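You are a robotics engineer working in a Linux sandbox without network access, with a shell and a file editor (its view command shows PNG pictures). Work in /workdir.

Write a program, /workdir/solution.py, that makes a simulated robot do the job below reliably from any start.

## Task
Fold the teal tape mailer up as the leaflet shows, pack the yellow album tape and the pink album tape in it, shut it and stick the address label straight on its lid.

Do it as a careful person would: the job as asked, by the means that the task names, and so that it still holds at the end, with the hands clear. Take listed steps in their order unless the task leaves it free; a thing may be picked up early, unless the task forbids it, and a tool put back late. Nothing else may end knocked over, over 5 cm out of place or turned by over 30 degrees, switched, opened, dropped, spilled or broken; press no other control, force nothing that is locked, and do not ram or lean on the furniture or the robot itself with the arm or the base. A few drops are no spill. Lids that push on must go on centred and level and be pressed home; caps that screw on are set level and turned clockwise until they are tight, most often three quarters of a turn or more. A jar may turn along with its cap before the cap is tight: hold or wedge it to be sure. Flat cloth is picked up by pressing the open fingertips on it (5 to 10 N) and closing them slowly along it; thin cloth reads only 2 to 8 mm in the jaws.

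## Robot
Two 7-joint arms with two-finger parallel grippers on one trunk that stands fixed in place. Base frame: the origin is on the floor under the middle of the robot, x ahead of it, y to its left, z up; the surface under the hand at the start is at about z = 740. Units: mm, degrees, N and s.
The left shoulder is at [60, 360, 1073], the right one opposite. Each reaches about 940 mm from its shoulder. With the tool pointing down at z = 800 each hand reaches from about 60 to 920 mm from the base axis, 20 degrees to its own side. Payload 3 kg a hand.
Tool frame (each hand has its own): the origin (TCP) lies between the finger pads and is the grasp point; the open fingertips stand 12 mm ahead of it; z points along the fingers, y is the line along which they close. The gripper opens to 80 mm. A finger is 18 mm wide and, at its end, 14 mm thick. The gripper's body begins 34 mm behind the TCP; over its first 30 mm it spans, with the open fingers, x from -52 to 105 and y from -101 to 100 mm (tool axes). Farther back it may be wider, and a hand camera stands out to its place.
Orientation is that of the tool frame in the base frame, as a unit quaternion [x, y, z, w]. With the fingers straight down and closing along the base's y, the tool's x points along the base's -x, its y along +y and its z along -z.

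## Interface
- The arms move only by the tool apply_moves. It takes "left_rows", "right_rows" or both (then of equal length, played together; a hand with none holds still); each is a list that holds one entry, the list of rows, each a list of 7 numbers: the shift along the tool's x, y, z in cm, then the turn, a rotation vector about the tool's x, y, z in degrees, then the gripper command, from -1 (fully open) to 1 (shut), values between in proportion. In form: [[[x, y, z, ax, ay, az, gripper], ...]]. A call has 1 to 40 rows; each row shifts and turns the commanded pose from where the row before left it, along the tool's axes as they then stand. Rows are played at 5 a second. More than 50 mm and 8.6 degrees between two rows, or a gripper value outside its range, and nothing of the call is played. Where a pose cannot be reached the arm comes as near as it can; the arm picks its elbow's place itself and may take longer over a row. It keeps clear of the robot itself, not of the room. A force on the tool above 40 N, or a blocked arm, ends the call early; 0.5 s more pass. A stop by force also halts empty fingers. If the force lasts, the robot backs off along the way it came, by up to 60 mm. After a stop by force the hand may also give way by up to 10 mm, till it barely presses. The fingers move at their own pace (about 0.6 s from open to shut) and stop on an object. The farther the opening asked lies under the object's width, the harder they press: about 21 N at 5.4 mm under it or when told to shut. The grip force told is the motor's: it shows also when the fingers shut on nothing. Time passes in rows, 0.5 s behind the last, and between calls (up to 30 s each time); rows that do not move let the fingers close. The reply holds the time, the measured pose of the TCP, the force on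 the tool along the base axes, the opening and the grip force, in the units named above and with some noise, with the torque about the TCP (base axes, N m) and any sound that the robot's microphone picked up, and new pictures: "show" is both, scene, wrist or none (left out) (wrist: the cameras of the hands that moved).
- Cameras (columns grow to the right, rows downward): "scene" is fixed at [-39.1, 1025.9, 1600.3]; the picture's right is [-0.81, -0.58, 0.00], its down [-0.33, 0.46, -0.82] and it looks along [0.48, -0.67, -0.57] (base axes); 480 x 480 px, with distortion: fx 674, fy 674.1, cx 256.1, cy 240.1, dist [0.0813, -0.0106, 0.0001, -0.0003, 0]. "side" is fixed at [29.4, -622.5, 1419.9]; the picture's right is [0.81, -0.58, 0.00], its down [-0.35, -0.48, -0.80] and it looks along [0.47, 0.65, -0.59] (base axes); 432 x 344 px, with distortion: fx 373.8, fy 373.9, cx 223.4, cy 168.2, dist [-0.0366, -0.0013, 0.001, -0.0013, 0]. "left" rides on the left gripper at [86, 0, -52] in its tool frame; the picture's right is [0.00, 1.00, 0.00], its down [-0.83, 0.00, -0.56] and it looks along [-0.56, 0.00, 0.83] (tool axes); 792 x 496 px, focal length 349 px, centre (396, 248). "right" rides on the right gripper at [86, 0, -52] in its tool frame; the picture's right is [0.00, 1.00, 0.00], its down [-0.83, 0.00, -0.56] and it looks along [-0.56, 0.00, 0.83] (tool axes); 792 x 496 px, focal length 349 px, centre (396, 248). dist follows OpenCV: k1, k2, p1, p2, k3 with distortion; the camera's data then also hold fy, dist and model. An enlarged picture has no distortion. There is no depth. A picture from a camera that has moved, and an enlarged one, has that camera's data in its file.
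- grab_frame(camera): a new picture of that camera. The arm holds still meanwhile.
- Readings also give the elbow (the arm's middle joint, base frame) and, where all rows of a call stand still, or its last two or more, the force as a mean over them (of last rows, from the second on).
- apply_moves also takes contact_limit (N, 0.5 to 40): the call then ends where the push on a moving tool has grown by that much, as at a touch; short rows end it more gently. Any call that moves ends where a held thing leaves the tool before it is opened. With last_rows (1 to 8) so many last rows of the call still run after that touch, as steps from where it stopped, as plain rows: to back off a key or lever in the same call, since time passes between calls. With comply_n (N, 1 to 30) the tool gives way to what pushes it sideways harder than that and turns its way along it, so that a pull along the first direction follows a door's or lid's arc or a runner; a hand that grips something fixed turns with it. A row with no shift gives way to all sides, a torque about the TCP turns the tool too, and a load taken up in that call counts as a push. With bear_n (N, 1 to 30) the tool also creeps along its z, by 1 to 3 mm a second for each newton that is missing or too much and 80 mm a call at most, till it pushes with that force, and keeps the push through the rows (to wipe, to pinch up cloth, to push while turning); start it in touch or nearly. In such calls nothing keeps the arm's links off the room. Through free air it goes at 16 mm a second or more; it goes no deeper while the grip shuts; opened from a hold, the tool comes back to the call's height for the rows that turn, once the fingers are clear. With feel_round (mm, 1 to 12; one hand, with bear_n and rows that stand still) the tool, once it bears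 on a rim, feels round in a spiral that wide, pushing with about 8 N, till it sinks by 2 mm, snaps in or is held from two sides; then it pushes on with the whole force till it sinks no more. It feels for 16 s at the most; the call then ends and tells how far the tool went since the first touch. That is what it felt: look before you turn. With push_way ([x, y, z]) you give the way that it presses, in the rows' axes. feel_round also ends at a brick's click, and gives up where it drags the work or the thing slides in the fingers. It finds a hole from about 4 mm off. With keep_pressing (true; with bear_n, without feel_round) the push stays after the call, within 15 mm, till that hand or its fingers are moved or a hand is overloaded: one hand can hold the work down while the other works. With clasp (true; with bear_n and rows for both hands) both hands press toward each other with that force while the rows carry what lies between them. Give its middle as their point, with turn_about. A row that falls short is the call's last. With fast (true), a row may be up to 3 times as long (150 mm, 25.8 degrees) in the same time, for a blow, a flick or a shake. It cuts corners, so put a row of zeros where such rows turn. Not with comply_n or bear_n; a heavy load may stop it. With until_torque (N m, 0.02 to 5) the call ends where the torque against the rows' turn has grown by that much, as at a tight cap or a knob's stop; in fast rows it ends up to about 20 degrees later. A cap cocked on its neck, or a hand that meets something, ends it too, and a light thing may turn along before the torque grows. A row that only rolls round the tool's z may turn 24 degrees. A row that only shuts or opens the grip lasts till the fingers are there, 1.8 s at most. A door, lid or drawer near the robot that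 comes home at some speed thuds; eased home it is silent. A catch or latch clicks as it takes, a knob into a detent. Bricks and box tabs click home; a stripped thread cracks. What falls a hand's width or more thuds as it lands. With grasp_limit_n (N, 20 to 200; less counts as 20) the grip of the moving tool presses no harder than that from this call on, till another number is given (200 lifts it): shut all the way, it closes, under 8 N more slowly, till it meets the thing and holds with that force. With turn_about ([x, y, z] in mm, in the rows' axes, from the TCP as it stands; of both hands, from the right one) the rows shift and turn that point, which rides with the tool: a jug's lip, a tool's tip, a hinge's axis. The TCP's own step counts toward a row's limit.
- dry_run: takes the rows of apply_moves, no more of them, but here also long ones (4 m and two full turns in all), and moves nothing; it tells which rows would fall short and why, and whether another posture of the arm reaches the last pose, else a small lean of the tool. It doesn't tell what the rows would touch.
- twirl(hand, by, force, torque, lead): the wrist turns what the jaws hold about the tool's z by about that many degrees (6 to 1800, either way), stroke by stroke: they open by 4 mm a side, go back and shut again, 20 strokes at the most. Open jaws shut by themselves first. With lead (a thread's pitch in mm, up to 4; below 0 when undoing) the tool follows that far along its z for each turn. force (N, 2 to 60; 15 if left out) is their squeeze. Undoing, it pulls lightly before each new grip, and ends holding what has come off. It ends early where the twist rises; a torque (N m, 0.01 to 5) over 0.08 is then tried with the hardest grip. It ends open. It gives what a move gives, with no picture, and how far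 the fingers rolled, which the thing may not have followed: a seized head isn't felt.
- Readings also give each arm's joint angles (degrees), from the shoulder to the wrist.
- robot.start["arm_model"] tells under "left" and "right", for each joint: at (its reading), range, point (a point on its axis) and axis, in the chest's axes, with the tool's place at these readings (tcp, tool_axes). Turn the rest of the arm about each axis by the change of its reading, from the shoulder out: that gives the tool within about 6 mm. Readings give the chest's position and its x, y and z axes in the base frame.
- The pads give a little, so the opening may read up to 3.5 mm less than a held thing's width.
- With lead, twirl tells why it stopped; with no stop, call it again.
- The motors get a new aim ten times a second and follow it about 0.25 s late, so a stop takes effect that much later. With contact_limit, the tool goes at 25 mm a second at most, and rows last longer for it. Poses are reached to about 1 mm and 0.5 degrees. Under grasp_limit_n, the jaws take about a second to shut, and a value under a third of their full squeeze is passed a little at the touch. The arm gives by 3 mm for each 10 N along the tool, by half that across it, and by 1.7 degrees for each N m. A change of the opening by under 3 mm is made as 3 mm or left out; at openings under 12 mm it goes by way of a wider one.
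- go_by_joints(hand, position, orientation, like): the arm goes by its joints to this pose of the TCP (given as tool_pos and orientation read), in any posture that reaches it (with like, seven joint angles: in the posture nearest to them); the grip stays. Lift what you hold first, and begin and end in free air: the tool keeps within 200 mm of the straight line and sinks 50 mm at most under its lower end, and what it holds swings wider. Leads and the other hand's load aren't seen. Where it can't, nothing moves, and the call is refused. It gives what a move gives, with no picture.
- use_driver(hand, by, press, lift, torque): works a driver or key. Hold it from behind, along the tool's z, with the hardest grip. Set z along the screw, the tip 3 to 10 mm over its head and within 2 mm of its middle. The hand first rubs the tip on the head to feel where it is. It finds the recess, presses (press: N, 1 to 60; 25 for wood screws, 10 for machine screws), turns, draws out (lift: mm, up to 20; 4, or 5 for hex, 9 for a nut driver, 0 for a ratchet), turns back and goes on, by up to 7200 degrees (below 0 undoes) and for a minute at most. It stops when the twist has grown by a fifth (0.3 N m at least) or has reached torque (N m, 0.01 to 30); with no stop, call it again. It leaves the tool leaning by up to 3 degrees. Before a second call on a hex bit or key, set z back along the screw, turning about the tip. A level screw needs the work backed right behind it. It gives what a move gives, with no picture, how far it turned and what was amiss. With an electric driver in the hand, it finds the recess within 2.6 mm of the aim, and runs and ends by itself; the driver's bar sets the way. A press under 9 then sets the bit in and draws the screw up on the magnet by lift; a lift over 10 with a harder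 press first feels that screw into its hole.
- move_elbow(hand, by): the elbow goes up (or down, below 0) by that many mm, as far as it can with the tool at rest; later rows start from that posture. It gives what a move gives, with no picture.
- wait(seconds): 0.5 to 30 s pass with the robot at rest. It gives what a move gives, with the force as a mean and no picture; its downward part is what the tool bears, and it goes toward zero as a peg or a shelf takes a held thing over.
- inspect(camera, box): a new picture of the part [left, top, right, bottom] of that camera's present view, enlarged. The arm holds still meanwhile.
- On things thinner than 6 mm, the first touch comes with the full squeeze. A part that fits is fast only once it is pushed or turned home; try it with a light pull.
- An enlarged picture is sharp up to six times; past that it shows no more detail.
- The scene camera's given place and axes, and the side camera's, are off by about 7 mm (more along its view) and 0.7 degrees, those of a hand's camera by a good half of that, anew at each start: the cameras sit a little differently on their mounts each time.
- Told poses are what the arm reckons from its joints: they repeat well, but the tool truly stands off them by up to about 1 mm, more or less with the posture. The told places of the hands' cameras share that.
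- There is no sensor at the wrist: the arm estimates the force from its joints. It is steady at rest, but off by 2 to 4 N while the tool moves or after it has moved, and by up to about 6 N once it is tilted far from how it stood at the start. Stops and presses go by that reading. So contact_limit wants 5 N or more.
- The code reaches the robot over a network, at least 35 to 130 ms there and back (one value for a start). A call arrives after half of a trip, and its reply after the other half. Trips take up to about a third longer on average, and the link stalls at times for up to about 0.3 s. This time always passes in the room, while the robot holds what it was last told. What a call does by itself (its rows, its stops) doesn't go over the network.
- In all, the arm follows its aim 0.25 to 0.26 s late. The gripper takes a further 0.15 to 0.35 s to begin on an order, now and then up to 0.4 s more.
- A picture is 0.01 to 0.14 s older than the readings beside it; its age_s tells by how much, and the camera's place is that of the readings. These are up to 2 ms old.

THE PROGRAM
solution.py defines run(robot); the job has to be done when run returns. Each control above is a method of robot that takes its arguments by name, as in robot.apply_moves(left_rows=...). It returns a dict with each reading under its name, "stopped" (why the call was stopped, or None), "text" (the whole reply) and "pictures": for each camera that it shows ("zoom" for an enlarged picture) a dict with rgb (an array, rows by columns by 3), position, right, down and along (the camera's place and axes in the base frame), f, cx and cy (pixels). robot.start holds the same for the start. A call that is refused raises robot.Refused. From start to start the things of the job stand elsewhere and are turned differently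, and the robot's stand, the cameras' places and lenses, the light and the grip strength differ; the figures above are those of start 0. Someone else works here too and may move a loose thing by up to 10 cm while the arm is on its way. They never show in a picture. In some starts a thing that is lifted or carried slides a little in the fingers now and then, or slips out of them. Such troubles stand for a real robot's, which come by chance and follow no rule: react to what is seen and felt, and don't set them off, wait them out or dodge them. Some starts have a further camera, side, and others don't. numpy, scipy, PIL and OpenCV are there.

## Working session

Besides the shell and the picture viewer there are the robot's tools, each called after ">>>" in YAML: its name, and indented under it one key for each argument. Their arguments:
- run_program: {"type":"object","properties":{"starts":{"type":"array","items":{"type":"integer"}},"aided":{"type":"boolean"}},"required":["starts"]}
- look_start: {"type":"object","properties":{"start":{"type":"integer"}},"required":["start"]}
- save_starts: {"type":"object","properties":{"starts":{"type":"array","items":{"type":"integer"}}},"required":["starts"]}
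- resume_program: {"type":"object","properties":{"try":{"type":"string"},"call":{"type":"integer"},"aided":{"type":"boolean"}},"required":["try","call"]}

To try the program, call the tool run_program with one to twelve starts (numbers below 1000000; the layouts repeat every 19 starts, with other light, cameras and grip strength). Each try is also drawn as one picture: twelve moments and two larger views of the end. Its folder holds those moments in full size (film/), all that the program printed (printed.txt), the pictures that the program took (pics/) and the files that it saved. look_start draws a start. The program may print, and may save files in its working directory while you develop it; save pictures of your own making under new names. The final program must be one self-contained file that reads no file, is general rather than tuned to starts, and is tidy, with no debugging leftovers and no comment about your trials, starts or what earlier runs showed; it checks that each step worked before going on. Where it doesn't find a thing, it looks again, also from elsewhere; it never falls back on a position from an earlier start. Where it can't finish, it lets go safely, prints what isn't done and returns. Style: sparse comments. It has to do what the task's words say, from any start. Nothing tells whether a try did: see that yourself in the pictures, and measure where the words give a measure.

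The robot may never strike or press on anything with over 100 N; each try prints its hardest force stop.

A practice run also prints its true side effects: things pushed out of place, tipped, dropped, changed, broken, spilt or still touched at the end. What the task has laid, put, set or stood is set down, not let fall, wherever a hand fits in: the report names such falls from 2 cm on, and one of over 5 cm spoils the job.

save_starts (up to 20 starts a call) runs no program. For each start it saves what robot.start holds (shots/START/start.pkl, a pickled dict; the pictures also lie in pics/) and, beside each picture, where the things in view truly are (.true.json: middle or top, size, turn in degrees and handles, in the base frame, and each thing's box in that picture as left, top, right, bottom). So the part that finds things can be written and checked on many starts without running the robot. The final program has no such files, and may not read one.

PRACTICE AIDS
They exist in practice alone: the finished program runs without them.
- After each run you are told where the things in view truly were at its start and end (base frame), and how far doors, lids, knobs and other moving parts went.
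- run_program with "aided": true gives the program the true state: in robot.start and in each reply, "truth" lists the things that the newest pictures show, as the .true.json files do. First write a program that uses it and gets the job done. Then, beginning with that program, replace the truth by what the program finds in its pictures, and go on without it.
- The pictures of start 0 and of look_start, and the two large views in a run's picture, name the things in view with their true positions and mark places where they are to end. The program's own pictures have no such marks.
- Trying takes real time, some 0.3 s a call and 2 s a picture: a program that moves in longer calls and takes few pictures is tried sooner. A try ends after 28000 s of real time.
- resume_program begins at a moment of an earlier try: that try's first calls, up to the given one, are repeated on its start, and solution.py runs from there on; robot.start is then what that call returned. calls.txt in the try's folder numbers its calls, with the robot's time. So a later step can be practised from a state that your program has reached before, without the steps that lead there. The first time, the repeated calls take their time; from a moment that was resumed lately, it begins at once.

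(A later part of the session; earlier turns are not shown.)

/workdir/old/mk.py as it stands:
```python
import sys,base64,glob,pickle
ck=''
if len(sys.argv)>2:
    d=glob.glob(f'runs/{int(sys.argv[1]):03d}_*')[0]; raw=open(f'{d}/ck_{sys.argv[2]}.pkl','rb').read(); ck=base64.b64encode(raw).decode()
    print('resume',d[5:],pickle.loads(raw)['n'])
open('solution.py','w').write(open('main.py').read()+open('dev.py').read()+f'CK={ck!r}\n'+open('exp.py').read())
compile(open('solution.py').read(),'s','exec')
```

```bash
cd /workdir && cat dev.py e_full.py sites.py mk.py
```

```text
# ---- dev shim
import pickle, base64
LOG=[]
class Counted:
    def __init__(s, r, n=0):
        s.r=r; s.n=n; s.start=r.start; s.Refused=r.Refused; s.truth=r.start.get('truth',[]); s.known={t['name']:t for t in s.truth}
    def __getattr__(s, k):
        f=getattr(s.r,k)
        def g(**kw):
            o=f(**kw); s.n+=1
            if isinstance(o,dict) and 'left_joint angles' in o: LOG.append((k,kw,{q:v for q,v in o.items() if q not in('pictures','truth')}))
            if isinstance(o,dict) and o.get('truth'): s.truth=o['truth']; s.known.update({t['name']:t for t in s.truth})
            return o
        return g
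ABBR={'front wall':'fw','back wall':'bw','lid':'lid','tuck flap':'tuck'}
def _tr(self):
    o=[]; head=[]
    for t in self.robot.truth:
        n=t['name'].replace('teal tape mailer','').strip()
        if 'now' in t:
            v=t['now']; k=ABBR.get(n) or ''.join(w[0] for w in n.split())
            if abs(v)>=1.5 and (abs(v-90)>=1.5 or k in('lid','tuck','llw','rlw') or k not in self.done90): o.append(f"{k}={v:.0f}")
            if abs(v-90)<1.5: self.done90.add(k)
            else: self.done90.discard(k)
        elif n=='' and self.box is not None:
            c=self.box.local(t['centre']); head=[f"box({c[0]:.0f},{c[1]:.0f},{c[2]:.0f}) y{t['yaw']+90-self.box.yaw:.0f} t{t['tilt']}"]
        elif ('album' in n or n=='address label') and self.box is not None and 'centre' in t:
            c=self.box.local(t['centre'])
            if np.hypot(c[0],c[1])<150: o.append(f"~{n[0].upper()}({c[0]:.0f},{c[1]:.0f},{c[2]:.0f})y{t['yaw']-self.box.yaw:.0f}t{t['tilt']}")
    return ' '.join(head+sorted(o))
def _tell(self,tag,*hands):
    if not hasattr(self,'done90'): self.done90=set()
    a=self.arms; r=a.last; f=self.box or Frame((0,0,740),0); o=[]
    for h in hands:
        p,M=a.pose(h); q=f.local(p+M@vec(0,0,12)); F=f.axes.T@a.force(h)
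        o.append(f"{h[0].upper()}({q[0]:.0f},{q[1]:.0f},{q[2]:.1f}) F({F[0]:.0f},{F[1]:.0f},{F[2]:.0f}) w{a.width(h)}")
    snd=[l for l in r['text'].split('\n') if any(k in l for k in('sound','click','thud'))]
    with open('trace.txt','a') as fh: print(f"{tag} #{self.robot.n} t{r['clock']:.0f}",*o,_tr(self),*snd,file=fh)
    if tag in('fail','end'): print(tag,f"t{r['clock']:.0f}",*o,_tr(self))
def _true(self,name): return self.robot.known.get(name)
def _tframe(self,name,add=90):
    t=_true(self,name); return Frame((*t['centre'][:2],740),t['yaw']+add)
def _mark(self,name):
    import cloudless
def _enc(v):
    if type(v).__module__ in('builtins','numpy'):
        return {k:_enc(x) for k,x in v.items()} if type(v) is dict else [_enc(x) for x in v] if type(v) is list else v
    return {'__cls':type(v).__name__,'d':{k:_enc(x) for k,x in v.__dict__.items() if k not in('robot','arms')}}
def _dec(v,j):
    if type(v) is dict and '__cls' in v:
        o=object.__new__(globals()[v['__cls']]); o.__dict__.update({k:_dec(x,j) for k,x in v['d'].items()})
        if v['__cls']=='Eyes': o.robot=j.robot
        return o
    return {k:_dec(x,j) for k,x in v.items()} if type(v) is dict else [_dec(x,j) for x in v] if type(v) is list else v
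def _mark(self,name):
    st={k:_enc(v) for k,v in self.__dict__.items() if k not in('robot','arms','go','wait')}
    pickle.dump(dict(n=self.robot.n,aim=self.arms.aim,gap=self.arms.gap,st=st,known=self.robot.known),open(f'ck_{name}.pkl','wb'))
    with open('trace.txt','a') as fh: print(f'[ck {name} #{self.robot.n}]',file=fh)
def _snap(self,*cams):
    for c in cams: self.robot.grab_frame(camera=c)
Job.tell=_tell; Job.true=_true; Job.tframe=_tframe; Job.mark=_mark; Job.snap=_snap
def begin(robot):
    ck=pickle.loads(base64.b64decode(CK)) if CK else None
    robot.start.setdefault('pictures',{})
    j=Job(Counted(robot,ck['n'] if ck else 0))
    if ck:
        j.arms.aim,j.arms.gap=ck['aim'],ck['gap']; j.robot.known={**ck['known'],**j.robot.known}
        for k,v in ck['st'].items(): setattr(j,k,_dec(v,j))
    return j
def run(robot):
    j=begin(robot)
    try: experiment(j)
    except Failed as e:
        print('FAILED',e); j.tell('fail','left','right')
    if 'MOCK' not in globals(): pickle.dump(LOG,open('log.pkl','wb'))
def layout_of(j):
    c=j.true('teal tape mailer')['centre']
    return min(BOXES,key=lambda s:np.hypot(BOXES[s][0]-c[0],BOXES[s][1]-c[1]))
def setup(j,out=True):
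    base=Frame((0,0,TABLE),0)
    j.go({h:[base.of(h).tip(400,220,310,base.of(h).tool(0,20),80)] for h in SIDE})
    j.tell('survey')
    for h in SIDE:
        f=base.of(h); j.arms.elbow_out(h,f.tip(400,220,310,f.tool(0,20)),0)
    j.box=j.tframe('teal tape mailer'); j.site=Frame((max(SITES[layout_of(j)][0],XMIN),SITES[layout_of(j)][1],TABLE),0)
    j.holder='left' if j.box.yaw+j.box.origin[1]/8>0 else 'right'
    if ROLE: j.holder=ROLE
def rest(j):
    if 'MOCK' in globals(): MOCK.free=True
    j.pack(j.tframe('yellow album tape',0),2.8,36,35)
    if 'MOCK' in globals(): del MOCK.O['yellow a']
    j.pack(j.tframe('pink album tape',0),19.8,28,43)
    if 'MOCK' in globals(): del MOCK.O['pink alb']
    j.mark('packed')
    j.close()
    j.peel_label(j.tframe('address label'))
    j.mark('label')
    j.stick_label()
    j.go({h:j.park(h) for h in SIDE}); j.tell('end')
def experiment(j):
    setup(j); j.erect(); rest(j)
ROLE='left'; XMIN=450
SITES={0: (428, 8), 1: (428.0, 58), 2: (378.0, -44), 3: (345, 5), 4: (378.0, -46), 5: (345, 49), 6: (428, 6), 7: (478, -104), 8: (378.0, 1), 9: (345, -49), 10: (478, -39), 11: (378, 54), 12: (478, 108), 13: (428, 1), 14: (345, -92), 15: (345, -100), 16: (345, 53), 17: (378.0, 55), 18: (428, 10)}
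BOXES={0: (568.0, 45.0), 1: (542.0, 109.0), 2: (467.0, -25.0), 3: (420.0, -22.0), 4: (496.0, -76.0), 5: (368.0, 63.0), 6: (533.0, 39.0), 7: (540.0, -81.0), 8: (416.0, -14.0), 9: (352.0, -17.0), 10: (535.0, -75.0), 11: (433.0, 53.0), 12: (551.0, 123.0), 13: (436.0, 10.0), 14: (408.0, -47.0), 15: (386.0, -57.0), 16: (447.0, 59.0), 17: (496.0, 36.0), 18: (437.0, -33.0)}
import sys,base64,glob,pickle,os
def source(exp='exp.py',ck=''):
    return ''.join(open(f).read() for f in('p_base.py','p_eyes.py','p_job.py','dev.py') if os.path.exists(f))+f'CK={ck!r}\n'+open(exp).read()
if __name__=='__main__':
    ck=''
    if len(sys.argv)>2:
        d=glob.glob(f'runs/{int(sys.argv[1]):03d}_*')[0]; raw=open(f'{d}/ck_{sys.argv[2]}.pkl','rb').read(); ck=base64.b64encode(raw).decode()
        print('resume',d[5:],pickle.loads(raw)['n'])
    s=source(ck=ck); compile(s,'s','exec'); open('solution.py','w').write(s)
```

>>> run_program:
  starts: [19,32,37,20]
  aided: true

```text
start 19: the program ran to its end; ended at 31 s after 10 calls; force stops 0; side effects: tape mailer back is still touched; picture: runs/071_start19/film.png
truly, at the start (base frame, mm): teal tape mailer middle [568.0, 45.0, 741.0], turned -91.0 degrees; yellow album tape middle [468.0, -349.0, 783.0], turned -136.0 degrees; teal tape mailer inside top [572.0, 45.0, 743.0], turned -91.0 degrees; pink album tape middle [516.0, -400.0, 783.0], turned -136.0 degrees; address label middle [470.0, 382.0, 815.0], turned -85.0 degrees; teal tape mailer left outer wall middle [571.0, 164.0, 741.0], turned to -0.0 degrees (shut 90.0, open 0.0); teal tape mailer left wall top middle [572.0, 198.0, 741.0], turned to 0.0 degrees (shut 90.0, open 0.0); teal tape mailer left inner wall middle [573.0, 231.0,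 741.0], turned to 0.0 degrees (shut 90.0, open 0.0); teal tape mailer left back ear middle [657.0, 153.0, 741.0], turned to 0.0 degrees (shut 90.0, open 0.0); teal tape mailer left front ear middle [485.0, 156.0, 741.0], turned to -0.0 degrees (shut 90.0, open 0.0); tape holder middle [492.0, -375.0, 751.0], turned -136.0 degrees; teal tape mailer back wall middle [656.0, 43.0, 741.0], turned to -0.0 degrees (shut 90.0, open 0.0); teal tape mailer left lid wing middle [744.0, 140.0, 741.0], turned to 0.0 degrees (shut 90.0, open 0.0); teal tape mailer front wall middle [482.0, 47.0, 741.0], turned to 0.0 degrees (shut 90.0, open 0.0); power tube middle [585.0, -507.0, 794.0], turned -90.0 degrees; preamp tube middle [520.0, -507.0, 780.0], turned -90.0 degrees
truly, at the end (base frame, mm): teal tape mailer middle [570.0, 45.0, 742.0], turned -91.0 degrees; yellow album tape middle [468.0, -349.0, 783.0], turned -136.0 degrees; teal tape mailer inside top [574.0, 45.0, 743.0], turned -91.0 degrees; pink album tape middle [516.0, -400.0, 783.0], turned -136.0 degrees; address label middle [470.0, 382.0, 815.0], turned -85.0 degrees; teal tape mailer back wall middle [657.0, 43.0, 741.0], turned to -0.0 degrees (shut 90.0, open 0.0); teal tape mailer lid middle [742.0, 41.0, 742.0], turned to 0.1 degrees (shut 90.0, open 0.0); teal tape mailer left back ear middle [658.0, 153.0, 742.0], turned to 0.0 degrees (shut 90.0, open 0.0); teal tape mailer left lid wing middle [745.0, 140.0, 742.0], turned to 0.1 degrees (shut 90.0, open 0.0); teal tape mailer right front ear middle [482.0, -63.0, 742.0], turned to 0.0 degrees (shut 90.0, open 0.0); teal tape mailer front wall middle [483.0, 47.0, 742.0], turned to 0.3 degrees (shut 90.0, open 0.0); teal tape mailer right outer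 wall middle [567.0, -74.0, 742.0], turned to -0.0 degrees (shut 90.0, open 0.0); teal tape mailer right back ear middle [653.0, -67.0, 742.0], turned to 0.0 degrees (shut 90.0, open 0.0); teal tape mailer right lid wing middle [741.0, -59.0, 742.0], turned to 0.0 degrees (shut 90.0, open 0.0); teal tape mailer left outer wall middle [572.0, 164.0, 742.0], turned to 0.0 degrees (shut 90.0, open 0.0); teal tape mailer tuck flap middle [824.0, 39.0, 742.0], turned to -0.0 degrees (shut 90.0, open 0.0)
truly, parts that move: teal tape mailer left outer wall turns from 90 (shut) to 0 (open) degrees: -0 at the start, -0 to -0 on the way, 0 at the end; teal tape mailer left wall top turns from 90 (shut) to 0 (open) degrees: 0 at the start, 0 to 0 on the way, 0 at the end; teal tape mailer left inner wall turns from 90 (shut) to 0 (open) degrees: 0 at the start, 0 to 0 on the way, 0 at the end; teal tape mailer left back ear turns from 90 (shut) to 0 (open) degrees: 0 at the start, 0 to 0 on the way, 0 at the end; teal tape mailer left front ear turns from 90 (shut) to 0 (open) degrees: -0 at the start, -0 to -0 on the way, -0 at the end; teal tape mailer back wall turns from 90 (shut) to 0 (open) degrees: -0 at the start, -0 to -0 on the way, -0 at the end; teal tape mailer left lid wing turns from 90 (shut) to 0 (open) degrees: 0 at the start, 0 to 0.1 on the way, 0.1 at the end; teal tape mailer front wall turns from 90 (shut) to 0 (open) degrees: 0 at the start, 0 to 0.3 on the way, 0.3 at the end
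FAILED the front wall is not in the right hand
fail t31 L(102,22,7.3) F(-7,1,19) w80.0 R(-61,-60,90.8) F(-3,2,-1) w0.0 box(2,0,2) y0 t0

start 32: the program ran to its end; ended at 166 s after 55 calls; force stops 1, the hardest at 46 N; side effects: tape mailer front is still touched; picture: runs/071_start32/film.png
truly, at the start (base frame, mm): teal tape mailer middle [436.0, 10.0, 741.0], turned -91.0 degrees; yellow album tape middle [579.0, -417.0, 783.0], turned 18.0 degrees; teal tape mailer inside top [440.0, 10.0, 743.0], turned -91.0 degrees; pink album tape middle [557.0, -350.0, 783.0], turned 18.0 degrees; address label middle [460.0, 348.0, 815.0], turned -95.0 degrees; tape holder middle [568.0, -384.0, 751.0], turned 18.0 degrees; preamp tube middle [520.0, -507.0, 780.0], turned -90.0 degrees; power tube middle [585.0, -507.0, 794.0], turned -90.0 degrees; preamp tube middle [520.0, -565.0, 780.0], turned -90.0 degrees; rectifier tube middle [585.0, -565.0, 788.0], turned -90.0 degrees; teal tape mailer right inner wall middle [433.0, -176.0, 741.0], turned to 0.0 degrees (shut 90.0, open 0.0); tube block middle [540.0, -565.0, 750.0], turned -90.0 degrees; teal tape mailer left back ear middle [523.0, 118.0, 741.0], turned to 0.0 degrees (shut 90.0, open 0.0); teal tape mailer left wall top middle [438.0, 162.0, 741.0], turned to 0.0 degrees (shut 90.0, open 0.0); teal tape mailer left inner wall middle [439.0, 196.0, 741.0], turned to 0.0 degrees (shut 90.0, open 0.0); teal tape mailer left outer wall middle [438.0, 129.0, 741.0], turned to -0.0 degrees (shut 90.0, open 0.0)
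truly, at the end (base frame, mm): teal tape mailer middle [450.0, 0.0, 742.0], turned -90.0 degrees; yellow album tape middle [579.0, -417.0, 783.0], turned 18.0 degrees; teal tape mailer inside top [454.0, 0.0, 743.0], turned -90.0 degrees; pink album tape middle [557.0, -350.0, 783.0], turned 18.0 degrees; address label middle [460.0, 348.0, 815.0], turned -95.0 degrees; teal tape mailer left front ear middle [393.0, 110.0, 771.0], turned to -1.4 degrees (shut 90.0, open 0.0); teal tape mailer right front ear middle [418.0, -87.0, 771.0], turned to 85.6 degrees (shut 90.0, open 0.0); teal tape mailer front wall middle [393.0, 0.0, 772.0], turned to 88.8 degrees (shut 90.0, open 0.0); teal tape mailer right inner wall middle [450.0, -100.0, 807.0], turned to 71.0 degrees (shut 90.0, open 0.0); teal tape mailer left outer wall middle [451.0, 119.0, 742.0], turned to 0.4 degrees (shut 90.0, open 0.0); teal tape mailer right outer wall middle [450.0, -108.0, 765.0], turned to 50.6 degrees (shut 90.0, open 0.0); teal tape mailer right wall top middle [450.0, -128.0, 792.0], turned to 35.3 degrees (shut 90.0, open 0.0); teal tape mailer left back ear middle [493.0, 92.0, 776.0], turned to 72.1 degrees (shut 90.0, open 0.0); teal tape mailer left wall top middle [451.0, 153.0, 742.0], turned to 0.0 degrees (shut 90.0, open 0.0); teal tape mailer right back ear middle [492.0, -91.0, 776.0], turned to 76.4 degrees (shut 90.0, open 0.0); teal tape mailer left inner wall middle [451.0, 186.0, 742.0], turned to -0.0 degrees (shut 90.0, open 0.0)
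truly, parts that move: teal tape mailer right inner wall turns from 90 (shut) to 0 (open) degrees: 0 at the start, 0 to 113.6 on the way, 71 at the end; teal tape mailer left back ear turns from 90 (shut) to 0 (open) degrees: 0 at the start, 0 to 127.8 on the way, 72.1 at the end; teal tape mailer left wall top turns from 90 (shut) to 0 (open) degrees: 0 at the start, 0 to 0 on the way, 0 at the end; teal tape mailer left inner wall turns from 90 (shut) to 0 (open) degrees: 0 at the start, 0 to 0 on the way, -0 at the end; teal tape mailer left outer wall turns from 90 (shut) to 0 (open) degrees: -0 at the start, -0.2 to 2.6 on the way, 0.4 at the end; teal tape mailer right wall top turns from 90 (shut) to 0 (open) degrees: 0 at the start, 0 to 75.1 on the way, 35.3 at the end; teal tape mailer left front ear turns from 90 (shut) to 0 (open) degrees: -0 at the start, -1.5 to -0 on the way, -1.4 at the end; teal tape mailer right outer wall turns from 90 (shut) to 0 (open) degrees: -0 at the start, -1.9 to 98.9 on the way, 50.6 at the end
FAILED stopped in row 17 (right hand): the force on the tool passed its limit at 46 N (the readings are from after the stop); the commanded pose is now the measured one
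fail t166 L(-57,70,22.0) F(-1,2,-0) w2.9 R(-58,-52,59.4) F(4,-1,9) w2.3 box(0,-1,2) y0 t0 lbe=72 rbe=76 rfe=86 riw=71 row=51 rwt=35

start 37: the program ran to its end; ended at 72 s after 23 calls; force stops 1, the hardest at 40 N; side effects: tape mailer front is still touched; picture: runs/071_start37/film.png
truly, at the start (base frame, mm): teal tape mailer middle [437.0, -33.0, 741.0], turned -88.0 degrees; yellow album tape middle [592.0, -350.0, 783.0], turned 69.0 degrees; teal tape mailer inside top [441.0, -33.0, 743.0], turned -88.0 degrees; pink album tape middle [527.0, -325.0, 783.0], turned 69.0 degrees; address label middle [462.0, 344.0, 815.0], turned -112.0 degrees; label feeder middle [497.0, 329.0, 777.0], turned -112.0 degrees; teal tape mailer left inner wall middle [429.0, 153.0, 741.0], turned to 0.0 degrees (shut 90.0, open 0.0); teal tape mailer left back ear middle [518.0, 80.0, 741.0], turned to 0.0 degrees (shut 90.0, open 0.0); teal tape mailer left wall top middle [430.0, 120.0, 741.0], turned to 0.0 degrees (shut 90.0, open 0.0); teal tape mailer left outer wall middle [432.0, 86.0, 741.0], turned to -0.0 degrees (shut 90.0, open 0.0); teal tape mailer left lid wing middle [606.0, 74.0, 741.0], turned to 0.0 degrees (shut 90.0, open 0.0); teal tape mailer right inner wall middle [445.0, -219.0, 741.0], turned to 0.0 degrees (shut 90.0, open 0.0); teal tape mailer right wall top middle [443.0, -186.0, 741.0], turned to 0.0 degrees (shut 90.0, open 0.0); tape holder middle [560.0, -337.0, 751.0], turned 69.0 degrees; teal tape mailer right outer wall middle [442.0, -152.0, 741.0], turned to -0.0 degrees (shut 90.0, open 0.0); teal tape mailer right back ear middle [527.0, -139.0, 741.0], turned to 0.0 degrees (shut 90.0, open 0.0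)
truly, at the end (base frame, mm): teal tape mailer middle [452.0, 7.0, 742.0], turned -90.0 degrees; yellow album tape middle [592.0, -350.0, 783.0], turned 69.0 degrees; teal tape mailer inside top [456.0, 7.0, 743.0], turned -90.0 degrees; pink album tape middle [527.0, -325.0, 783.0], turned 69.0 degrees; address label middle [462.0, 344.0, 815.0], turned -112.0 degrees; teal tape mailer right front ear middle [395.0, -102.0, 772.0], turned to 0.0 degrees (shut 90.0, open 0.0); teal tape mailer front wall middle [395.0, 7.0, 773.0], turned to 88.8 degrees (shut 90.0, open 0.0); teal tape mailer left back ear middle [505.0, 114.0, 773.0], turned to 29.7 degrees (shut 90.0, open 0.0); teal tape mailer left wall top middle [453.0, 160.0, 742.0], turned to -0.0 degrees (shut 90.0, open 0.0); teal tape mailer left inner wall middle [453.0, 193.0, 742.0], turned to -0.0 degrees (shut 90.0, open 0.0); teal tape mailer left lid wing middle [540.0, 107.0, 854.0], turned to 0.2 degrees (shut 90.0, open 0.0); teal tape mailer left outer wall middle [452.0, 126.0, 742.0], turned to 0.1 degrees (shut 90.0, open 0.0); teal tape mailer right outer wall middle [452.0, -112.0, 742.0], turned to 0.2 degrees (shut 90.0, open 0.0); teal tape mailer left front ear middle [395.0, 117.0, 772.0], turned to -1.0 degrees (shut 90.0, open 0.0); teal tape mailer right wall top middle [452.0, -146.0, 742.0], turned to -0.0 degrees (shut 90.0, open 0.0); teal tape mailer right back ear middle [516.0, -103.0, 770.0], turned to 0.1 degrees (shut 90.0, open 0.0)
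truly, parts that move: teal tape mailer left inner wall turns from 90 (shut) to 0 (open) degrees: 0 at the start, 0 to 0 on the way, -0 at the end; teal tape mailer left back ear turns from 90 (shut) to 0 (open) degrees: 0 at the start, 0 to 62.7 on the way, 29.7 at the end; teal tape mailer left wall top turns from 90 (shut) to 0 (open) degrees: 0 at the start, 0 to 0 on the way, -0 at the end; teal tape mailer left outer wall turns from 90 (shut) to 0 (open) degrees: -0 at the start, -0 to 0.7 on the way, 0.1 at the end; teal tape mailer left lid wing turns from 90 (shut) to 0 (open) degrees: 0 at the start, 0 to 0.2 on the way, 0.2 at the end; teal tape mailer right inner wall turns from 90 (shut) to 0 (open) degrees: 0 at the start, 0 to 0 on the way, -0 at the end; teal tape mailer right wall top turns from 90 (shut) to 0 (open) degrees: 0 at the start, 0 to 0 on the way, -0 at the end; teal tape mailer right outer wall turns from 90 (shut) to 0 (open) degrees: -0 at the start, -1.7 to 0.6 on the way, 0.2 at the end
FAILED stopped in row 12 (left hand): the force on the tool passed its limit at 40 N (the readings are from after the stop); the commanded pose is now the measured one
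fail t72 L(40,151,62.0) F(0,-1,2) w0.0 R(-56,-61,33.8) F(-1,0,-0) w2.9 box(2,-3,2) y0 t0 lbe=30

start 20: the program ran to its end; ended at 163 s after 55 calls; force stops 1, the hardest at 44 N; side effects: tape mailer front is still touched; picture: runs/071_start20/film.png
truly, at the start (base frame, mm): teal tape mailer middle [542.0, 109.0, 741.0], turned -102.0 degrees; yellow album tape middle [508.0, -342.0, 783.0], turned -42.0 degrees; teal tape mailer inside top [546.0, 108.0, 743.0], turned -102.0 degrees; pink album tape middle [555.0, -289.0, 783.0], turned -42.0 degrees; address label middle [562.0, 399.0, 815.0], turned -76.0 degrees; teal tape mailer left front ear middle [480.0, 234.0, 741.0], turned to -0.0 degrees (shut 90.0, open 0.0); teal tape mailer left wall top middle [573.0, 259.0, 741.0], turned to 0.0 degrees (shut 90.0, open 0.0); teal tape mailer left outer wall middle [566.0, 226.0, 741.0], turned to -0.0 degrees (shut 90.0, open 0.0); teal tape mailer left inner wall middle [579.0, 291.0, 741.0], turned to 0.0 degrees (shut 90.0, open 0.0); label feeder middle [599.0, 407.0, 777.0], turned -76.0 degrees; pickup leaflet middle [776.0, -320.0, 873.0], turned 90.0 degrees; tape holder middle [531.0, -316.0, 751.0], turned -42.0 degrees; teal tape mailer left back ear middle [648.0, 199.0, 741.0], turned to 0.0 degrees (shut 90.0, open 0.0); teal tape mailer front wall middle [457.0, 127.0, 741.0], turned to 0.0 degrees (shut 90.0, open 0.0); power tube middle [585.0, -457.0, 794.0], turned -90.0 degrees; preamp tube middle [520.0, -457.0, 780.0], turned -90.0 degrees
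truly, at the end (base frame, mm): teal tape mailer middle [451.0, 57.0, 742.0], turned -90.0 degrees; yellow album tape middle [508.0, -342.0, 783.0], turned -42.0 degrees; teal tape mailer inside top [455.0, 57.0, 743.0], turned -90.0 degrees; pink album tape middle [555.0, -289.0, 783.0], turned -42.0 degrees; address label middle [562.0, 399.0, 815.0], turned -76.0 degrees; teal tape mailer left front ear middle [393.0, 167.0, 771.0], turned to -1.4 degrees (shut 90.0, open 0.0); teal tape mailer right front ear middle [419.0, -30.0, 772.0], turned to 85.4 degrees (shut 90.0, open 0.0); teal tape mailer front wall middle [394.0, 57.0, 773.0], turned to 88.7 degrees (shut 90.0, open 0.0); teal tape mailer right inner wall middle [451.0, -44.0, 807.0], turned to 71.2 degrees (shut 90.0, open 0.0); teal tape mailer left outer wall middle [451.0, 176.0, 742.0], turned to 0.5 degrees (shut 90.0, open 0.0); teal tape mailer right outer wall middle [451.0, -51.0, 765.0], turned to 49.2 degrees (shut 90.0, open 0.0); teal tape mailer right wall top middle [451.0, -71.0, 792.0], turned to 36.3 degrees (shut 90.0, open 0.0); teal tape mailer left back ear middle [493.0, 150.0, 776.0], turned to 72.7 degrees (shut 90.0, open 0.0); teal tape mailer left wall top middle [451.0, 210.0, 742.0], turned to -0.0 degrees (shut 90.0, open 0.0); teal tape mailer right back ear middle [492.0, -34.0, 777.0], turned to 75.3 degrees (shut 90.0, open 0.0); teal tape mailer left inner wall middle [451.0, 243.0, 743.0], turned to -0.0 degrees (shut 90.0, open 0.0)
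truly, parts that move: teal tape mailer left front ear turns from 90 (shut) to 0 (open) degrees: -0 at the start, -2.5 to 1.8 on the way, -1.4 at the end; teal tape mailer left wall top turns from 90 (shut) to 0 (open) degrees: 0 at the start, 0 to 0 on the way, -0 at the end; teal tape mailer left outer wall turns from 90 (shut) to 0 (open) degrees: -0 at the start, -0 to 1.1 on the way, 0.5 at the end; teal tape mailer left inner wall turns from 90 (shut) to 0 (open) degrees: 0 at the start, 0 to 0 on the way, -0 at the end; teal tape mailer left back ear turns from 90 (shut) to 0 (open) degrees: 0 at the start, -0.1 to 131.2 on the way, 72.7 at the end; teal tape mailer front wall turns from 90 (shut) to 0 (open) degrees: 0 at the start, -31.5 to 92.4 on the way, 88.7 at the end; teal tape mailer right inner wall turns from 90 (shut) to 0 (open) degrees: 0 at the start, 0 to 114.7 on the way, 71.2 at the end; teal tape mailer right front ear turns from 90 (shut) to 0 (open) degrees: -0 at the start, -0 to 146.6 on the way, 85.4 at the end
FAILED stopped in row 17 (right hand): the force on the tool passed its limit at 44 N (the readings are from after the stop); the commanded pose is now the measured one
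fail t163 L(-56,69,22.6) F(1,-1,0) w3.0 R(-59,-53,59.0) F(1,-0,-1) w12.2 box(0,-1,2) y0 t0 lbe=73 rbe=75 rfe=85 riw=73 row=50 rwt=36
```

```bash
cd /workdir; for s in 19 32 37 20; do echo == $s; cat runs/071_start$s/trace.txt | cut -c1-150; done
```

```text
== 19
survey #1 t2 
hold #4 t14 L(101,22,7.3) F(-8,3,19) w80.0 box(1,0,2) y0 t0
push #5 t17 R(-129,-25,0.5) F(-1,1,2) w0.0 box(1,0,2) y0 t0
shove #6 t20 R(-104,-25,82.0) F(-1,1,-0) w0.0 box(2,0,2) y0 t0
hop #8 t25 R(-109,-60,13.6) F(0,0,1) w43.7 box(2,0,2) y0 t0
scoop #9 t28 R(-52,-60,115.6) F(-1,-1,-0) w43.7 box(2,0,2) y0 t0
pinch #10 t31 L(102,22,7.3) F(-7,1,19) w80.0 R(-61,-60,90.8) F(-3,2,-1) w0.0 box(2,0,2) y0 t0
fail #10 t31 L(102,22,7.3) F(-7,1,19) w80.0 R(-61,-60,90.8) F(-3,2,-1) w0.0 box(2,0,2) y0 t0
== 32
survey #1 t2 
hold #4 t14 L(100,22,7.4) F(-5,6,20) w80.0 box(0,0,2) y0 t0
push #5 t17 R(-129,-25,-0.3) F(-5,-0,1) w0.0 box(1,-1,2) y0 t0
shove #6 t20 R(-106,-25,82.6) F(-6,-2,1) w0.0 box(7,-1,28) y0 t27 bw=26 fw=7
hop #8 t25 R(-109,-60,13.0) F(-1,0,1) w44.1 box(1,-1,7) y0 t5 bw=5
scoop #9 t28 R(-52,-60,115.6) F(-2,-0,-1) w44.1 box(13,-1,38) y0 t37 bw=35 fw=5 lid=3
pinch #10 t31 L(102,21,7.9) F(-3,4,21) w80.0 R(-58,-60,90.0) F(7,2,2) w2.9 box(9,-1,35) y0 t32 bw=29 fw=21 lid=3
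stood #12 t35 L(101,21,7.8) F(1,1,1) w80.0 R(-56,-60,34.4) F(-0,0,5) w2.9 box(0,-1,2) y0 t0 fw=89
slid #14 t38 R(-57,-60,35.1) F(-1,-0,3) w2.9 box(0,-1,3) y0 t1 bw=8
[ck slid #14]
lid #15 t42 L(241,34,7.2) F(-5,3,17) w49.9 box(-1,-1,2) y0 t1 bw=2 lid=-3
T100 #16 t46 R(63,-61,143.8) F(-1,-2,14) w2.6 box(66,-2,57) y0 t99 bw=99 fw=-31
off #17 t50 R(64,-61,143.7) F(-0,-1,14) w2.3 box(66,-2,57) y0 t99 bw=99 fw=-31
T138 #18 t53 R(152,-62,108.3) F(-1,-4,8) w2.3 box(97,-2,41) y0 t138 bw=137 fw=-24 row=-2
turned #20 t63 R(-57,-60,35.4) F(-0,1,3) w2.3 box(-1,-1,3) y0 t1 bw=66 fw=91
[ck turned #20]
be #21 t66 L(61,105,38.2) F(1,2,3) w80.0 box(-1,-1,3) y0 t1 bw=66
be1 #22 t68 L(-4,90,38.9) F(3,2,2) w60.0 box(-3,-1,3) y0 t1 bw=86 lbe=63
be140 #23 t73 L(35,71,44.1) F(1,2,1) w0.0 box(1,-3,3) y-2 t1 bw=71 lbe=128
bef #25 t78 L(-0,109,89.2) F(1,0,1) w0.0 box(1,-3,2) y-1 t1 lbe=72
take #26 t83 L(-57,69,23.8) F(3,2,1) w2.9 R(-57,-61,35.4) F(-4,-2,2) w2.3 box(0,-1,2) y0 t1 bw=71 fw=88 lbe=72
handed #27 t88 L(-60,69,22.5) F(1,2,2) w2.9 box(0,-2,2) y0 t0 bw=71 fw=79 lbe=72
[ck handed #27]
be #28 t91 R(60,-106,38.1) F(0,0,3) w80.0 box(0,-2,2) y0 t0 bw=71 fw=79 lbe=72
be1 #29 t93 R(-6,-91,39.2) F(2,-1,2) w60.0 box(0,-2,2) y0 t0 fw=79 lbe=72 rbe=70
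be140 #30 t98 R(34,-71,44.1) F(-1,-2,2) w0.0 box(2,-1,2) y1 t1 bw=76 fw=79 lbe=72 lfe=-2 rbe=136
bef #32 t103 R(-1,-111,88.5) F(-0,1,2) w0.0 box(1,-2,2) y0 t1 fw=79 lbe=72 lfe=-2 rbe=76
fe #33 t106 R(-28,-67,38.5) F(0,-2,2) w0.0 box(1,-1,2) y1 t1 bw=73 fw=79 lbe=72 rbe=76 rfe=145
fef #35 t111 R(-0,-111,88.8) F(-1,0,2) w0.0 box(1,-2,2) y0 t0 fw=79 lbe=72 lfe=-2 rbe=76 rfe=82
tilt #36 t114 R(-59,-201,98.8) F(-0,-0,1) w0.0 L(-31,69,88.8) F(1,-1,1) w2.9 box(12,-1,35) y0 t36 bw=68 fw=64 lbe=72 lfe=-2 rfe=82
l100 #37 t118 R(43,-80,133.2) F(-2,-4,2) w0.0 box(13,-1,35) y1 t36 fw=63 lbe=72 lfe=-2 rbe=110 rfe=109 riw=7 row=99 rwt=9
flat #40 t125 R(-45,-206,118.8) F(0,-0,1) w0.0 L(-59,68,21.7) F(0,-1,3) w2.9 box(2,-1,2) y0 t0 bw=63 fw=80 lbe=72 lfe=-2 rfe=82 row=52
[ck raised #40]
u97 #41 t130 R(42,-33,201.4) F(1,-0,0) w0.0 L(-59,69,23.1) F(0,2,-0) w2.9 box(1,-2,2) y0 t0 bw=92 fw=82 lbe=72 lfe=-2 lid=7
lean7 #42 t132 L(-54,68,26.0) F(-2,1,5) w2.9 box(1,-3,3) y0 t2 bw=91 fw=92 lbe=72 lfe=-2 lid=10 llw=-8 tuck=6
square #43 t135 L(-53,68,27.0) F(-1,1,7) w2.9 box(2,-3,4) y0 t2 bw=92 fw=92 lbe=72 lfe=-2
r90 #44 t138 R(-1,-125,89.4) F(0,-2,0) w36.0 box(4,-1,6) y1 t3 fw=92 lbe=77 lfe=-2 low=2 rbe=89 rfe=89 riw=5 row=85 rwt=5
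v77 #45 t139 R(-1,-104,88.9) F(-1,-7,1) w35.4 box(4,-1,7) y1 t3 fw=92 lbe=77 lfe=-2 low=3 riw=11 row=90 rwt=24
v63 #46 t141 R(-0,-89,79.4) F(-1,-5,3) w35.7 box(4,-1,6) y1 t3 fw=92 lbe=77 lfe=-2 low=2 riw=10 rwt=56
v52 #47 t142 R(0,-78,64.9) F(-0,-5,8) w35.7 box(4,-1,3) y1 t2 fw=92 lbe=76 lfe=-2 riw=24 rwt=69
v47 #48 t143 R(-1,-74,44.3) F(1,1,3) w38.9 box(4,-1,4) y1 t2 bw=91 fw=91 lbe=77 lfe=-2 riw=61 rwt=69
v52 #49 t144 R(-1,-76,37.1) F(-0,1,3) w33.1 box(4,-1,4) y1 t2 lbe=77 lfe=-2 riw=74 rwt=69
v57 #50 t145 R(-1,-78,31.6) F(-2,-0,4) w27.3 box(4,-1,4) y1 t2 lbe=77 lfe=-2 riw=84 rwt=70
sq #51 t148 R(-2,-85,22.0) F(-3,-2,1) w9.3 L(-55,70,23.5) F(3,3,3) w2.9 box(3,0,2) y1 t1 lbe=72 lfe=-2 riw=112 rwt=68
press #52 t157 R(-1,-86,20.1) F(-5,-5,21) w9.0 box(2,-1,2) y1 t0 bw=82 lbe=72 lfe=-2 riw=114 rwt=66
home #53 t160 R(-1,-84,19.3) F(-7,-2,30) w20.3 box(2,-1,2) y0 t0 bw=82 lbe=72 lfe=-2 rbe=92 riw=94 rwt=75
rolled #54 t162 R(-1,-86,87.7) F(-1,0,-0) w20.0 box(1,-2,2) y0 t1 lbe=72 lfe=-2 rbe=77 rfe=86 riw=67 row=53 rwt=41
[ck first #54]
fail #55 t166 L(-57,70,22.0) F(-1,2,-0) w2.9 R(-58,-52,59.4) F(4,-1,9) w2.3 box(0,-1,2) y0 t0 lbe=72 rbe=76 rfe=86 riw=71 row=51 rwt=35
== 37
survey #1 t1 
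hold #4 t14 L(100,21,7.9) F(-3,4,23) w79.7 box(0,0,2) y0 t0
push #5 t17 R(-130,-25,-0.5) F(-6,-3,-2) w0.0 box(-0,-1,2) y0 t0
shove #6 t20 R(-107,-25,82.5) F(-6,-0,-0) w0.0 box(7,-0,28) y0 t27 bw=27 fw=7
hop #8 t25 R(-109,-60,13.0) F(0,0,0) w44.5 box(1,-1,7) y0 t6 bw=5
scoop #9 t28 R(-52,-60,115.4) F(-2,-0,-3) w44.6 box(13,-0,39) y1 t37 bw=35 fw=5 lid=3
pinch #10 t31 L(102,21,8.4) F(-1,4,23) w79.7 R(-58,-60,89.3) F(9,2,-1) w2.9 box(10,-1,35) y1 t32 bw=28 fw=21 lid=4
stood #12 t36 L(101,21,8.2) F(3,-0,2) w80.0 R(-58,-59,33.4) F(-0,1,3) w2.9 box(-0,-1,2) y0 t0 fw=88
slid #14 t40 R(-56,-60,32.8) F(1,-2,-0) w2.9 box(2,-2,2) y0 t0 bw=8 fw=90
[ck slid #14]
lid #15 t43 L(241,34,7.7) F(-5,3,20) w49.8 box(2,-2,2) y0 t0 bw=2 lid=-3
T100 #16 t47 R(64,-61,142.1) F(-2,-4,13) w2.9 box(68,-3,57) y0 t99 bw=99 fw=-32
off #17 t51 R(65,-61,141.9) F(-1,-3,11) w2.9 box(69,-3,57) y0 t99 bw=99 fw=-32
T138 #18 t53 R(153,-62,106.4) F(0,-1,6) w2.9 box(99,-4,41) y0 t139 bw=137 fw=-26 lid=2 row=-2
turned #20 t63 R(-55,-61,34.0) F(-1,0,2) w2.9 box(3,-2,2) y0 t0 bw=66 fw=89
[ck turned #20]
be #21 t66 L(62,105,38.0) F(0,-0,2) w80.0 box(2,-3,2) y0 t0 bw=66
be1 #22 t69 L(-4,91,38.5) F(2,2,1) w60.2 box(1,-2,2) y0 t0 bw=86 lbe=63
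fail #23 t72 L(40,151,62.0) F(0,-1,2) w0.0 R(-56,-61,33.8) F(-1,0,-0) w2.9 box(2,-3,2) y0 t0 lbe=30
== 20
survey #1 t2 
hold #4 t14 L(100,22,7.2) F(-8,3,18) w80.0 box(0,0,2) y0 t0
push #5 t17 R(-129,-25,-0.1) F(-3,-1,4) w0.0 box(0,0,2) y0 t0
shove #6 t20 R(-106,-25,82.9) F(-5,-1,1) w0.0 box(8,-0,28) y0 t26 bw=25 fw=7 lid=2
hop #8 t25 R(-109,-59,13.6) F(-1,1,-0) w43.7 box(2,-1,7) y0 t5 bw=5
scoop #9 t29 R(-52,-60,115.7) F(-3,2,-1) w44.2 box(13,-0,40) y1 t37 bw=32 fw=5 lid=4
pinch #10 t31 L(103,22,7.8) F(-2,2,18) w80.0 R(-57,-60,90.2) F(7,4,1) w2.8 box(10,-1,36) y1 t31 bw=26 fw=21 lid=5
stood #12 t36 L(102,21,7.4) F(-0,-0,1) w79.8 R(-56,-59,34.4) F(1,1,2) w2.5 box(1,-1,2) y0 t0 fw=88
slid #14 t40 R(-58,-60,35.2) F(-1,1,2) w2.5 box(-1,-1,2) y0 t1 bw=8 fw=88
[ck slid #14]
lid #15 t44 L(241,34,7.0) F(-6,4,16) w49.9 box(0,-1,2) y0 t1 bw=2 fw=88 lid=-3
T100 #16 t48 R(62,-61,142.9) F(-0,-3,12) w2.5 box(66,-2,57) y0 t99 bw=98 fw=-31
off #17 t51 R(63,-61,142.8) F(-0,-3,13) w2.5 box(66,-2,57) y0 t99 bw=99 fw=-32
T138 #18 t54 R(152,-61,108.0) F(1,-3,9) w2.5 box(97,-2,41) y0 t138 bw=137 fw=-25 row=-2
turned #20 t64 R(-57,-60,35.6) F(0,1,2) w2.3 box(-2,-1,3) y0 t1 bw=66 fw=90
[ck turned #20]
be #21 t67 L(61,105,38.6) F(-2,-0,0) w80.0 box(-2,-1,3) y0 t1 bw=66
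be1 #22 t69 L(-4,91,39.0) F(2,1,0) w60.0 box(-3,-1,3) y0 t1 bw=88 lbe=62
be140 #23 t74 L(35,70,44.3) F(1,1,-0) w0.0 box(0,-3,3) y-2 t1 bw=73 lbe=131
bef #25 t79 L(0,110,89.5) F(1,0,-2) w0.0 box(0,-2,3) y-1 t1 lbe=74
take #26 t84 L(-57,69,24.1) F(2,1,0) w3.0 R(-57,-60,35.4) F(-2,1,-1) w2.3 box(0,-1,3) y0 t1 bw=73 fw=88 lbe=74 lfe=2
handed #27 t88 L(-59,69,22.8) F(0,0,0) w3.0 box(1,-1,2) y0 t1 bw=72 fw=79 lbe=74
[ck handed #27]
be #28 t92 R(59,-105,37.2) F(1,-0,1) w79.6 box(1,-1,2) y0 t1 bw=72 fw=79 lbe=74
be1 #29 t94 R(-5,-91,38.8) F(1,-0,0) w59.8 box(1,-1,2) y0 t1 fw=79 lbe=74 rbe=69
be140 #30 t99 R(33,-70,44.6) F(0,-1,2) w0.0 box(2,0,2) y1 t1 bw=75 fw=79 lbe=74 rbe=133
bef #32 t104 R(-1,-110,89.4) F(1,-0,-1) w0.0 box(2,0,2) y0 t1 fw=79 lbe=74 rbe=75
fe #33 t107 R(-29,-66,39.3) F(0,-2,2) w0.0 box(2,0,2) y1 t1 bw=73 fw=78 lbe=74 lfe=-2 rbe=75 rfe=147
fef #35 t112 R(-1,-111,89.1) F(1,1,-0) w0.0 box(2,0,2) y0 t1 fw=79 lbe=74 lfe=-2 rbe=75 rfe=83
tilt #36 t114 R(-59,-201,99.8) F(1,1,0) w0.0 L(-31,68,89.0) F(-1,0,-1) w2.8 box(11,-1,35) y0 t36 bw=68 fw=64 lbe=74 rfe=83
l100 #37 t119 R(42,-78,133.9) F(0,-3,-0) w0.0 box(13,0,35) y1 t36 fw=64 lbe=74 rbe=110 rfe=109 riw=7 row=99 rwt=10
flat #40 t125 R(-45,-206,119.0) F(0,1,-0) w0.0 L(-59,69,22.0) F(1,-1,2) w3.0 box(2,-1,2) y1 t0 bw=63 fw=80 lbe=74 rfe=83 row=52
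[ck raised #40]
u97 #41 t130 R(41,-32,201.5) F(1,0,0) w0.0 L(-59,69,23.1) F(-0,1,-2) w2.8 box(1,-1,3) y0 t0 bw=92 fw=82 lbe=74 lid=8
lean7 #42 t133 L(-53,69,26.0) F(-3,-1,4) w3.0 box(1,-2,3) y-1 t2 bw=91 fw=92 lbe=74 lid=11 llw=-8 tuck=7
square #43 t136 L(-52,68,26.5) F(-0,-2,6) w3.0 box(3,-2,4) y0 t2 fw=92 lbe=74
r90 #44 t139 R(-1,-126,89.9) F(1,-1,0) w36.1 box(3,-1,4) y0 t2 fw=92 lbe=74 rbe=89 rfe=89 riw=4 row=87 rwt=4
v77 #45 t140 R(-1,-103,89.8) F(0,-4,-1) w35.4 box(3,-1,5) y0 t2 fw=92 lbe=74 riw=12 row=90 rwt=24
v63 #46 t142 R(-1,-88,78.9) F(0,-4,2) w35.6 box(3,-1,4) y0 t2 fw=92 lbe=74 riw=11 rwt=52
v52 #47 t143 R(-1,-77,64.7) F(-1,-2,4) w35.6 box(3,-1,4) y0 t2 fw=92 lbe=74 riw=25 rwt=68
v47 #48 t144 R(-1,-73,44.7) F(0,0,4) w38.9 box(3,-1,4) y0 t2 fw=91 lbe=75 riw=59 rwt=68
v52 #49 t145 R(-1,-76,37.3) F(-0,1,3) w32.9 box(4,-1,4) y0 t2 lbe=76 riw=73 rwt=68
v57 #50 t147 R(-1,-78,32.7) F(1,0,3) w27.1 box(4,-1,4) y0 t2 lbe=76 riw=84 rwt=69
sq #51 t150 R(-2,-84,23.1) F(-2,-4,0) w9.2 L(-54,70,22.9) F(2,4,2) w2.8 box(4,1,2) y1 t1 lbe=74 riw=112 rwt=68
press #52 t153 R(-1,-85,21.5) F(-3,-7,21) w9.2 box(3,1,2) y1 t0 bw=82 lbe=74 riw=115 rwt=65
home #53 t157 R(-1,-83,18.9) F(-5,-1,26) w20.2 box(2,-1,2) y1 t0 bw=82 lbe=74 rbe=92 riw=93 rwt=76
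rolled #54 t159 R(-1,-86,88.4) F(0,1,-0) w20.0 box(2,-1,3) y0 t1 lbe=74 rbe=77 rfe=86 riw=67 row=53 rwt=41
[ck first #54]
fail #55 t163 L(-56,69,22.6) F(1,-1,0) w3.0 R(-59,-53,59.0) F(1,-0,-1) w12.2 box(0,-1,2) y0 t0 lbe=73 rbe=75 rfe=85 riw=73 row=50 rwt=36
```

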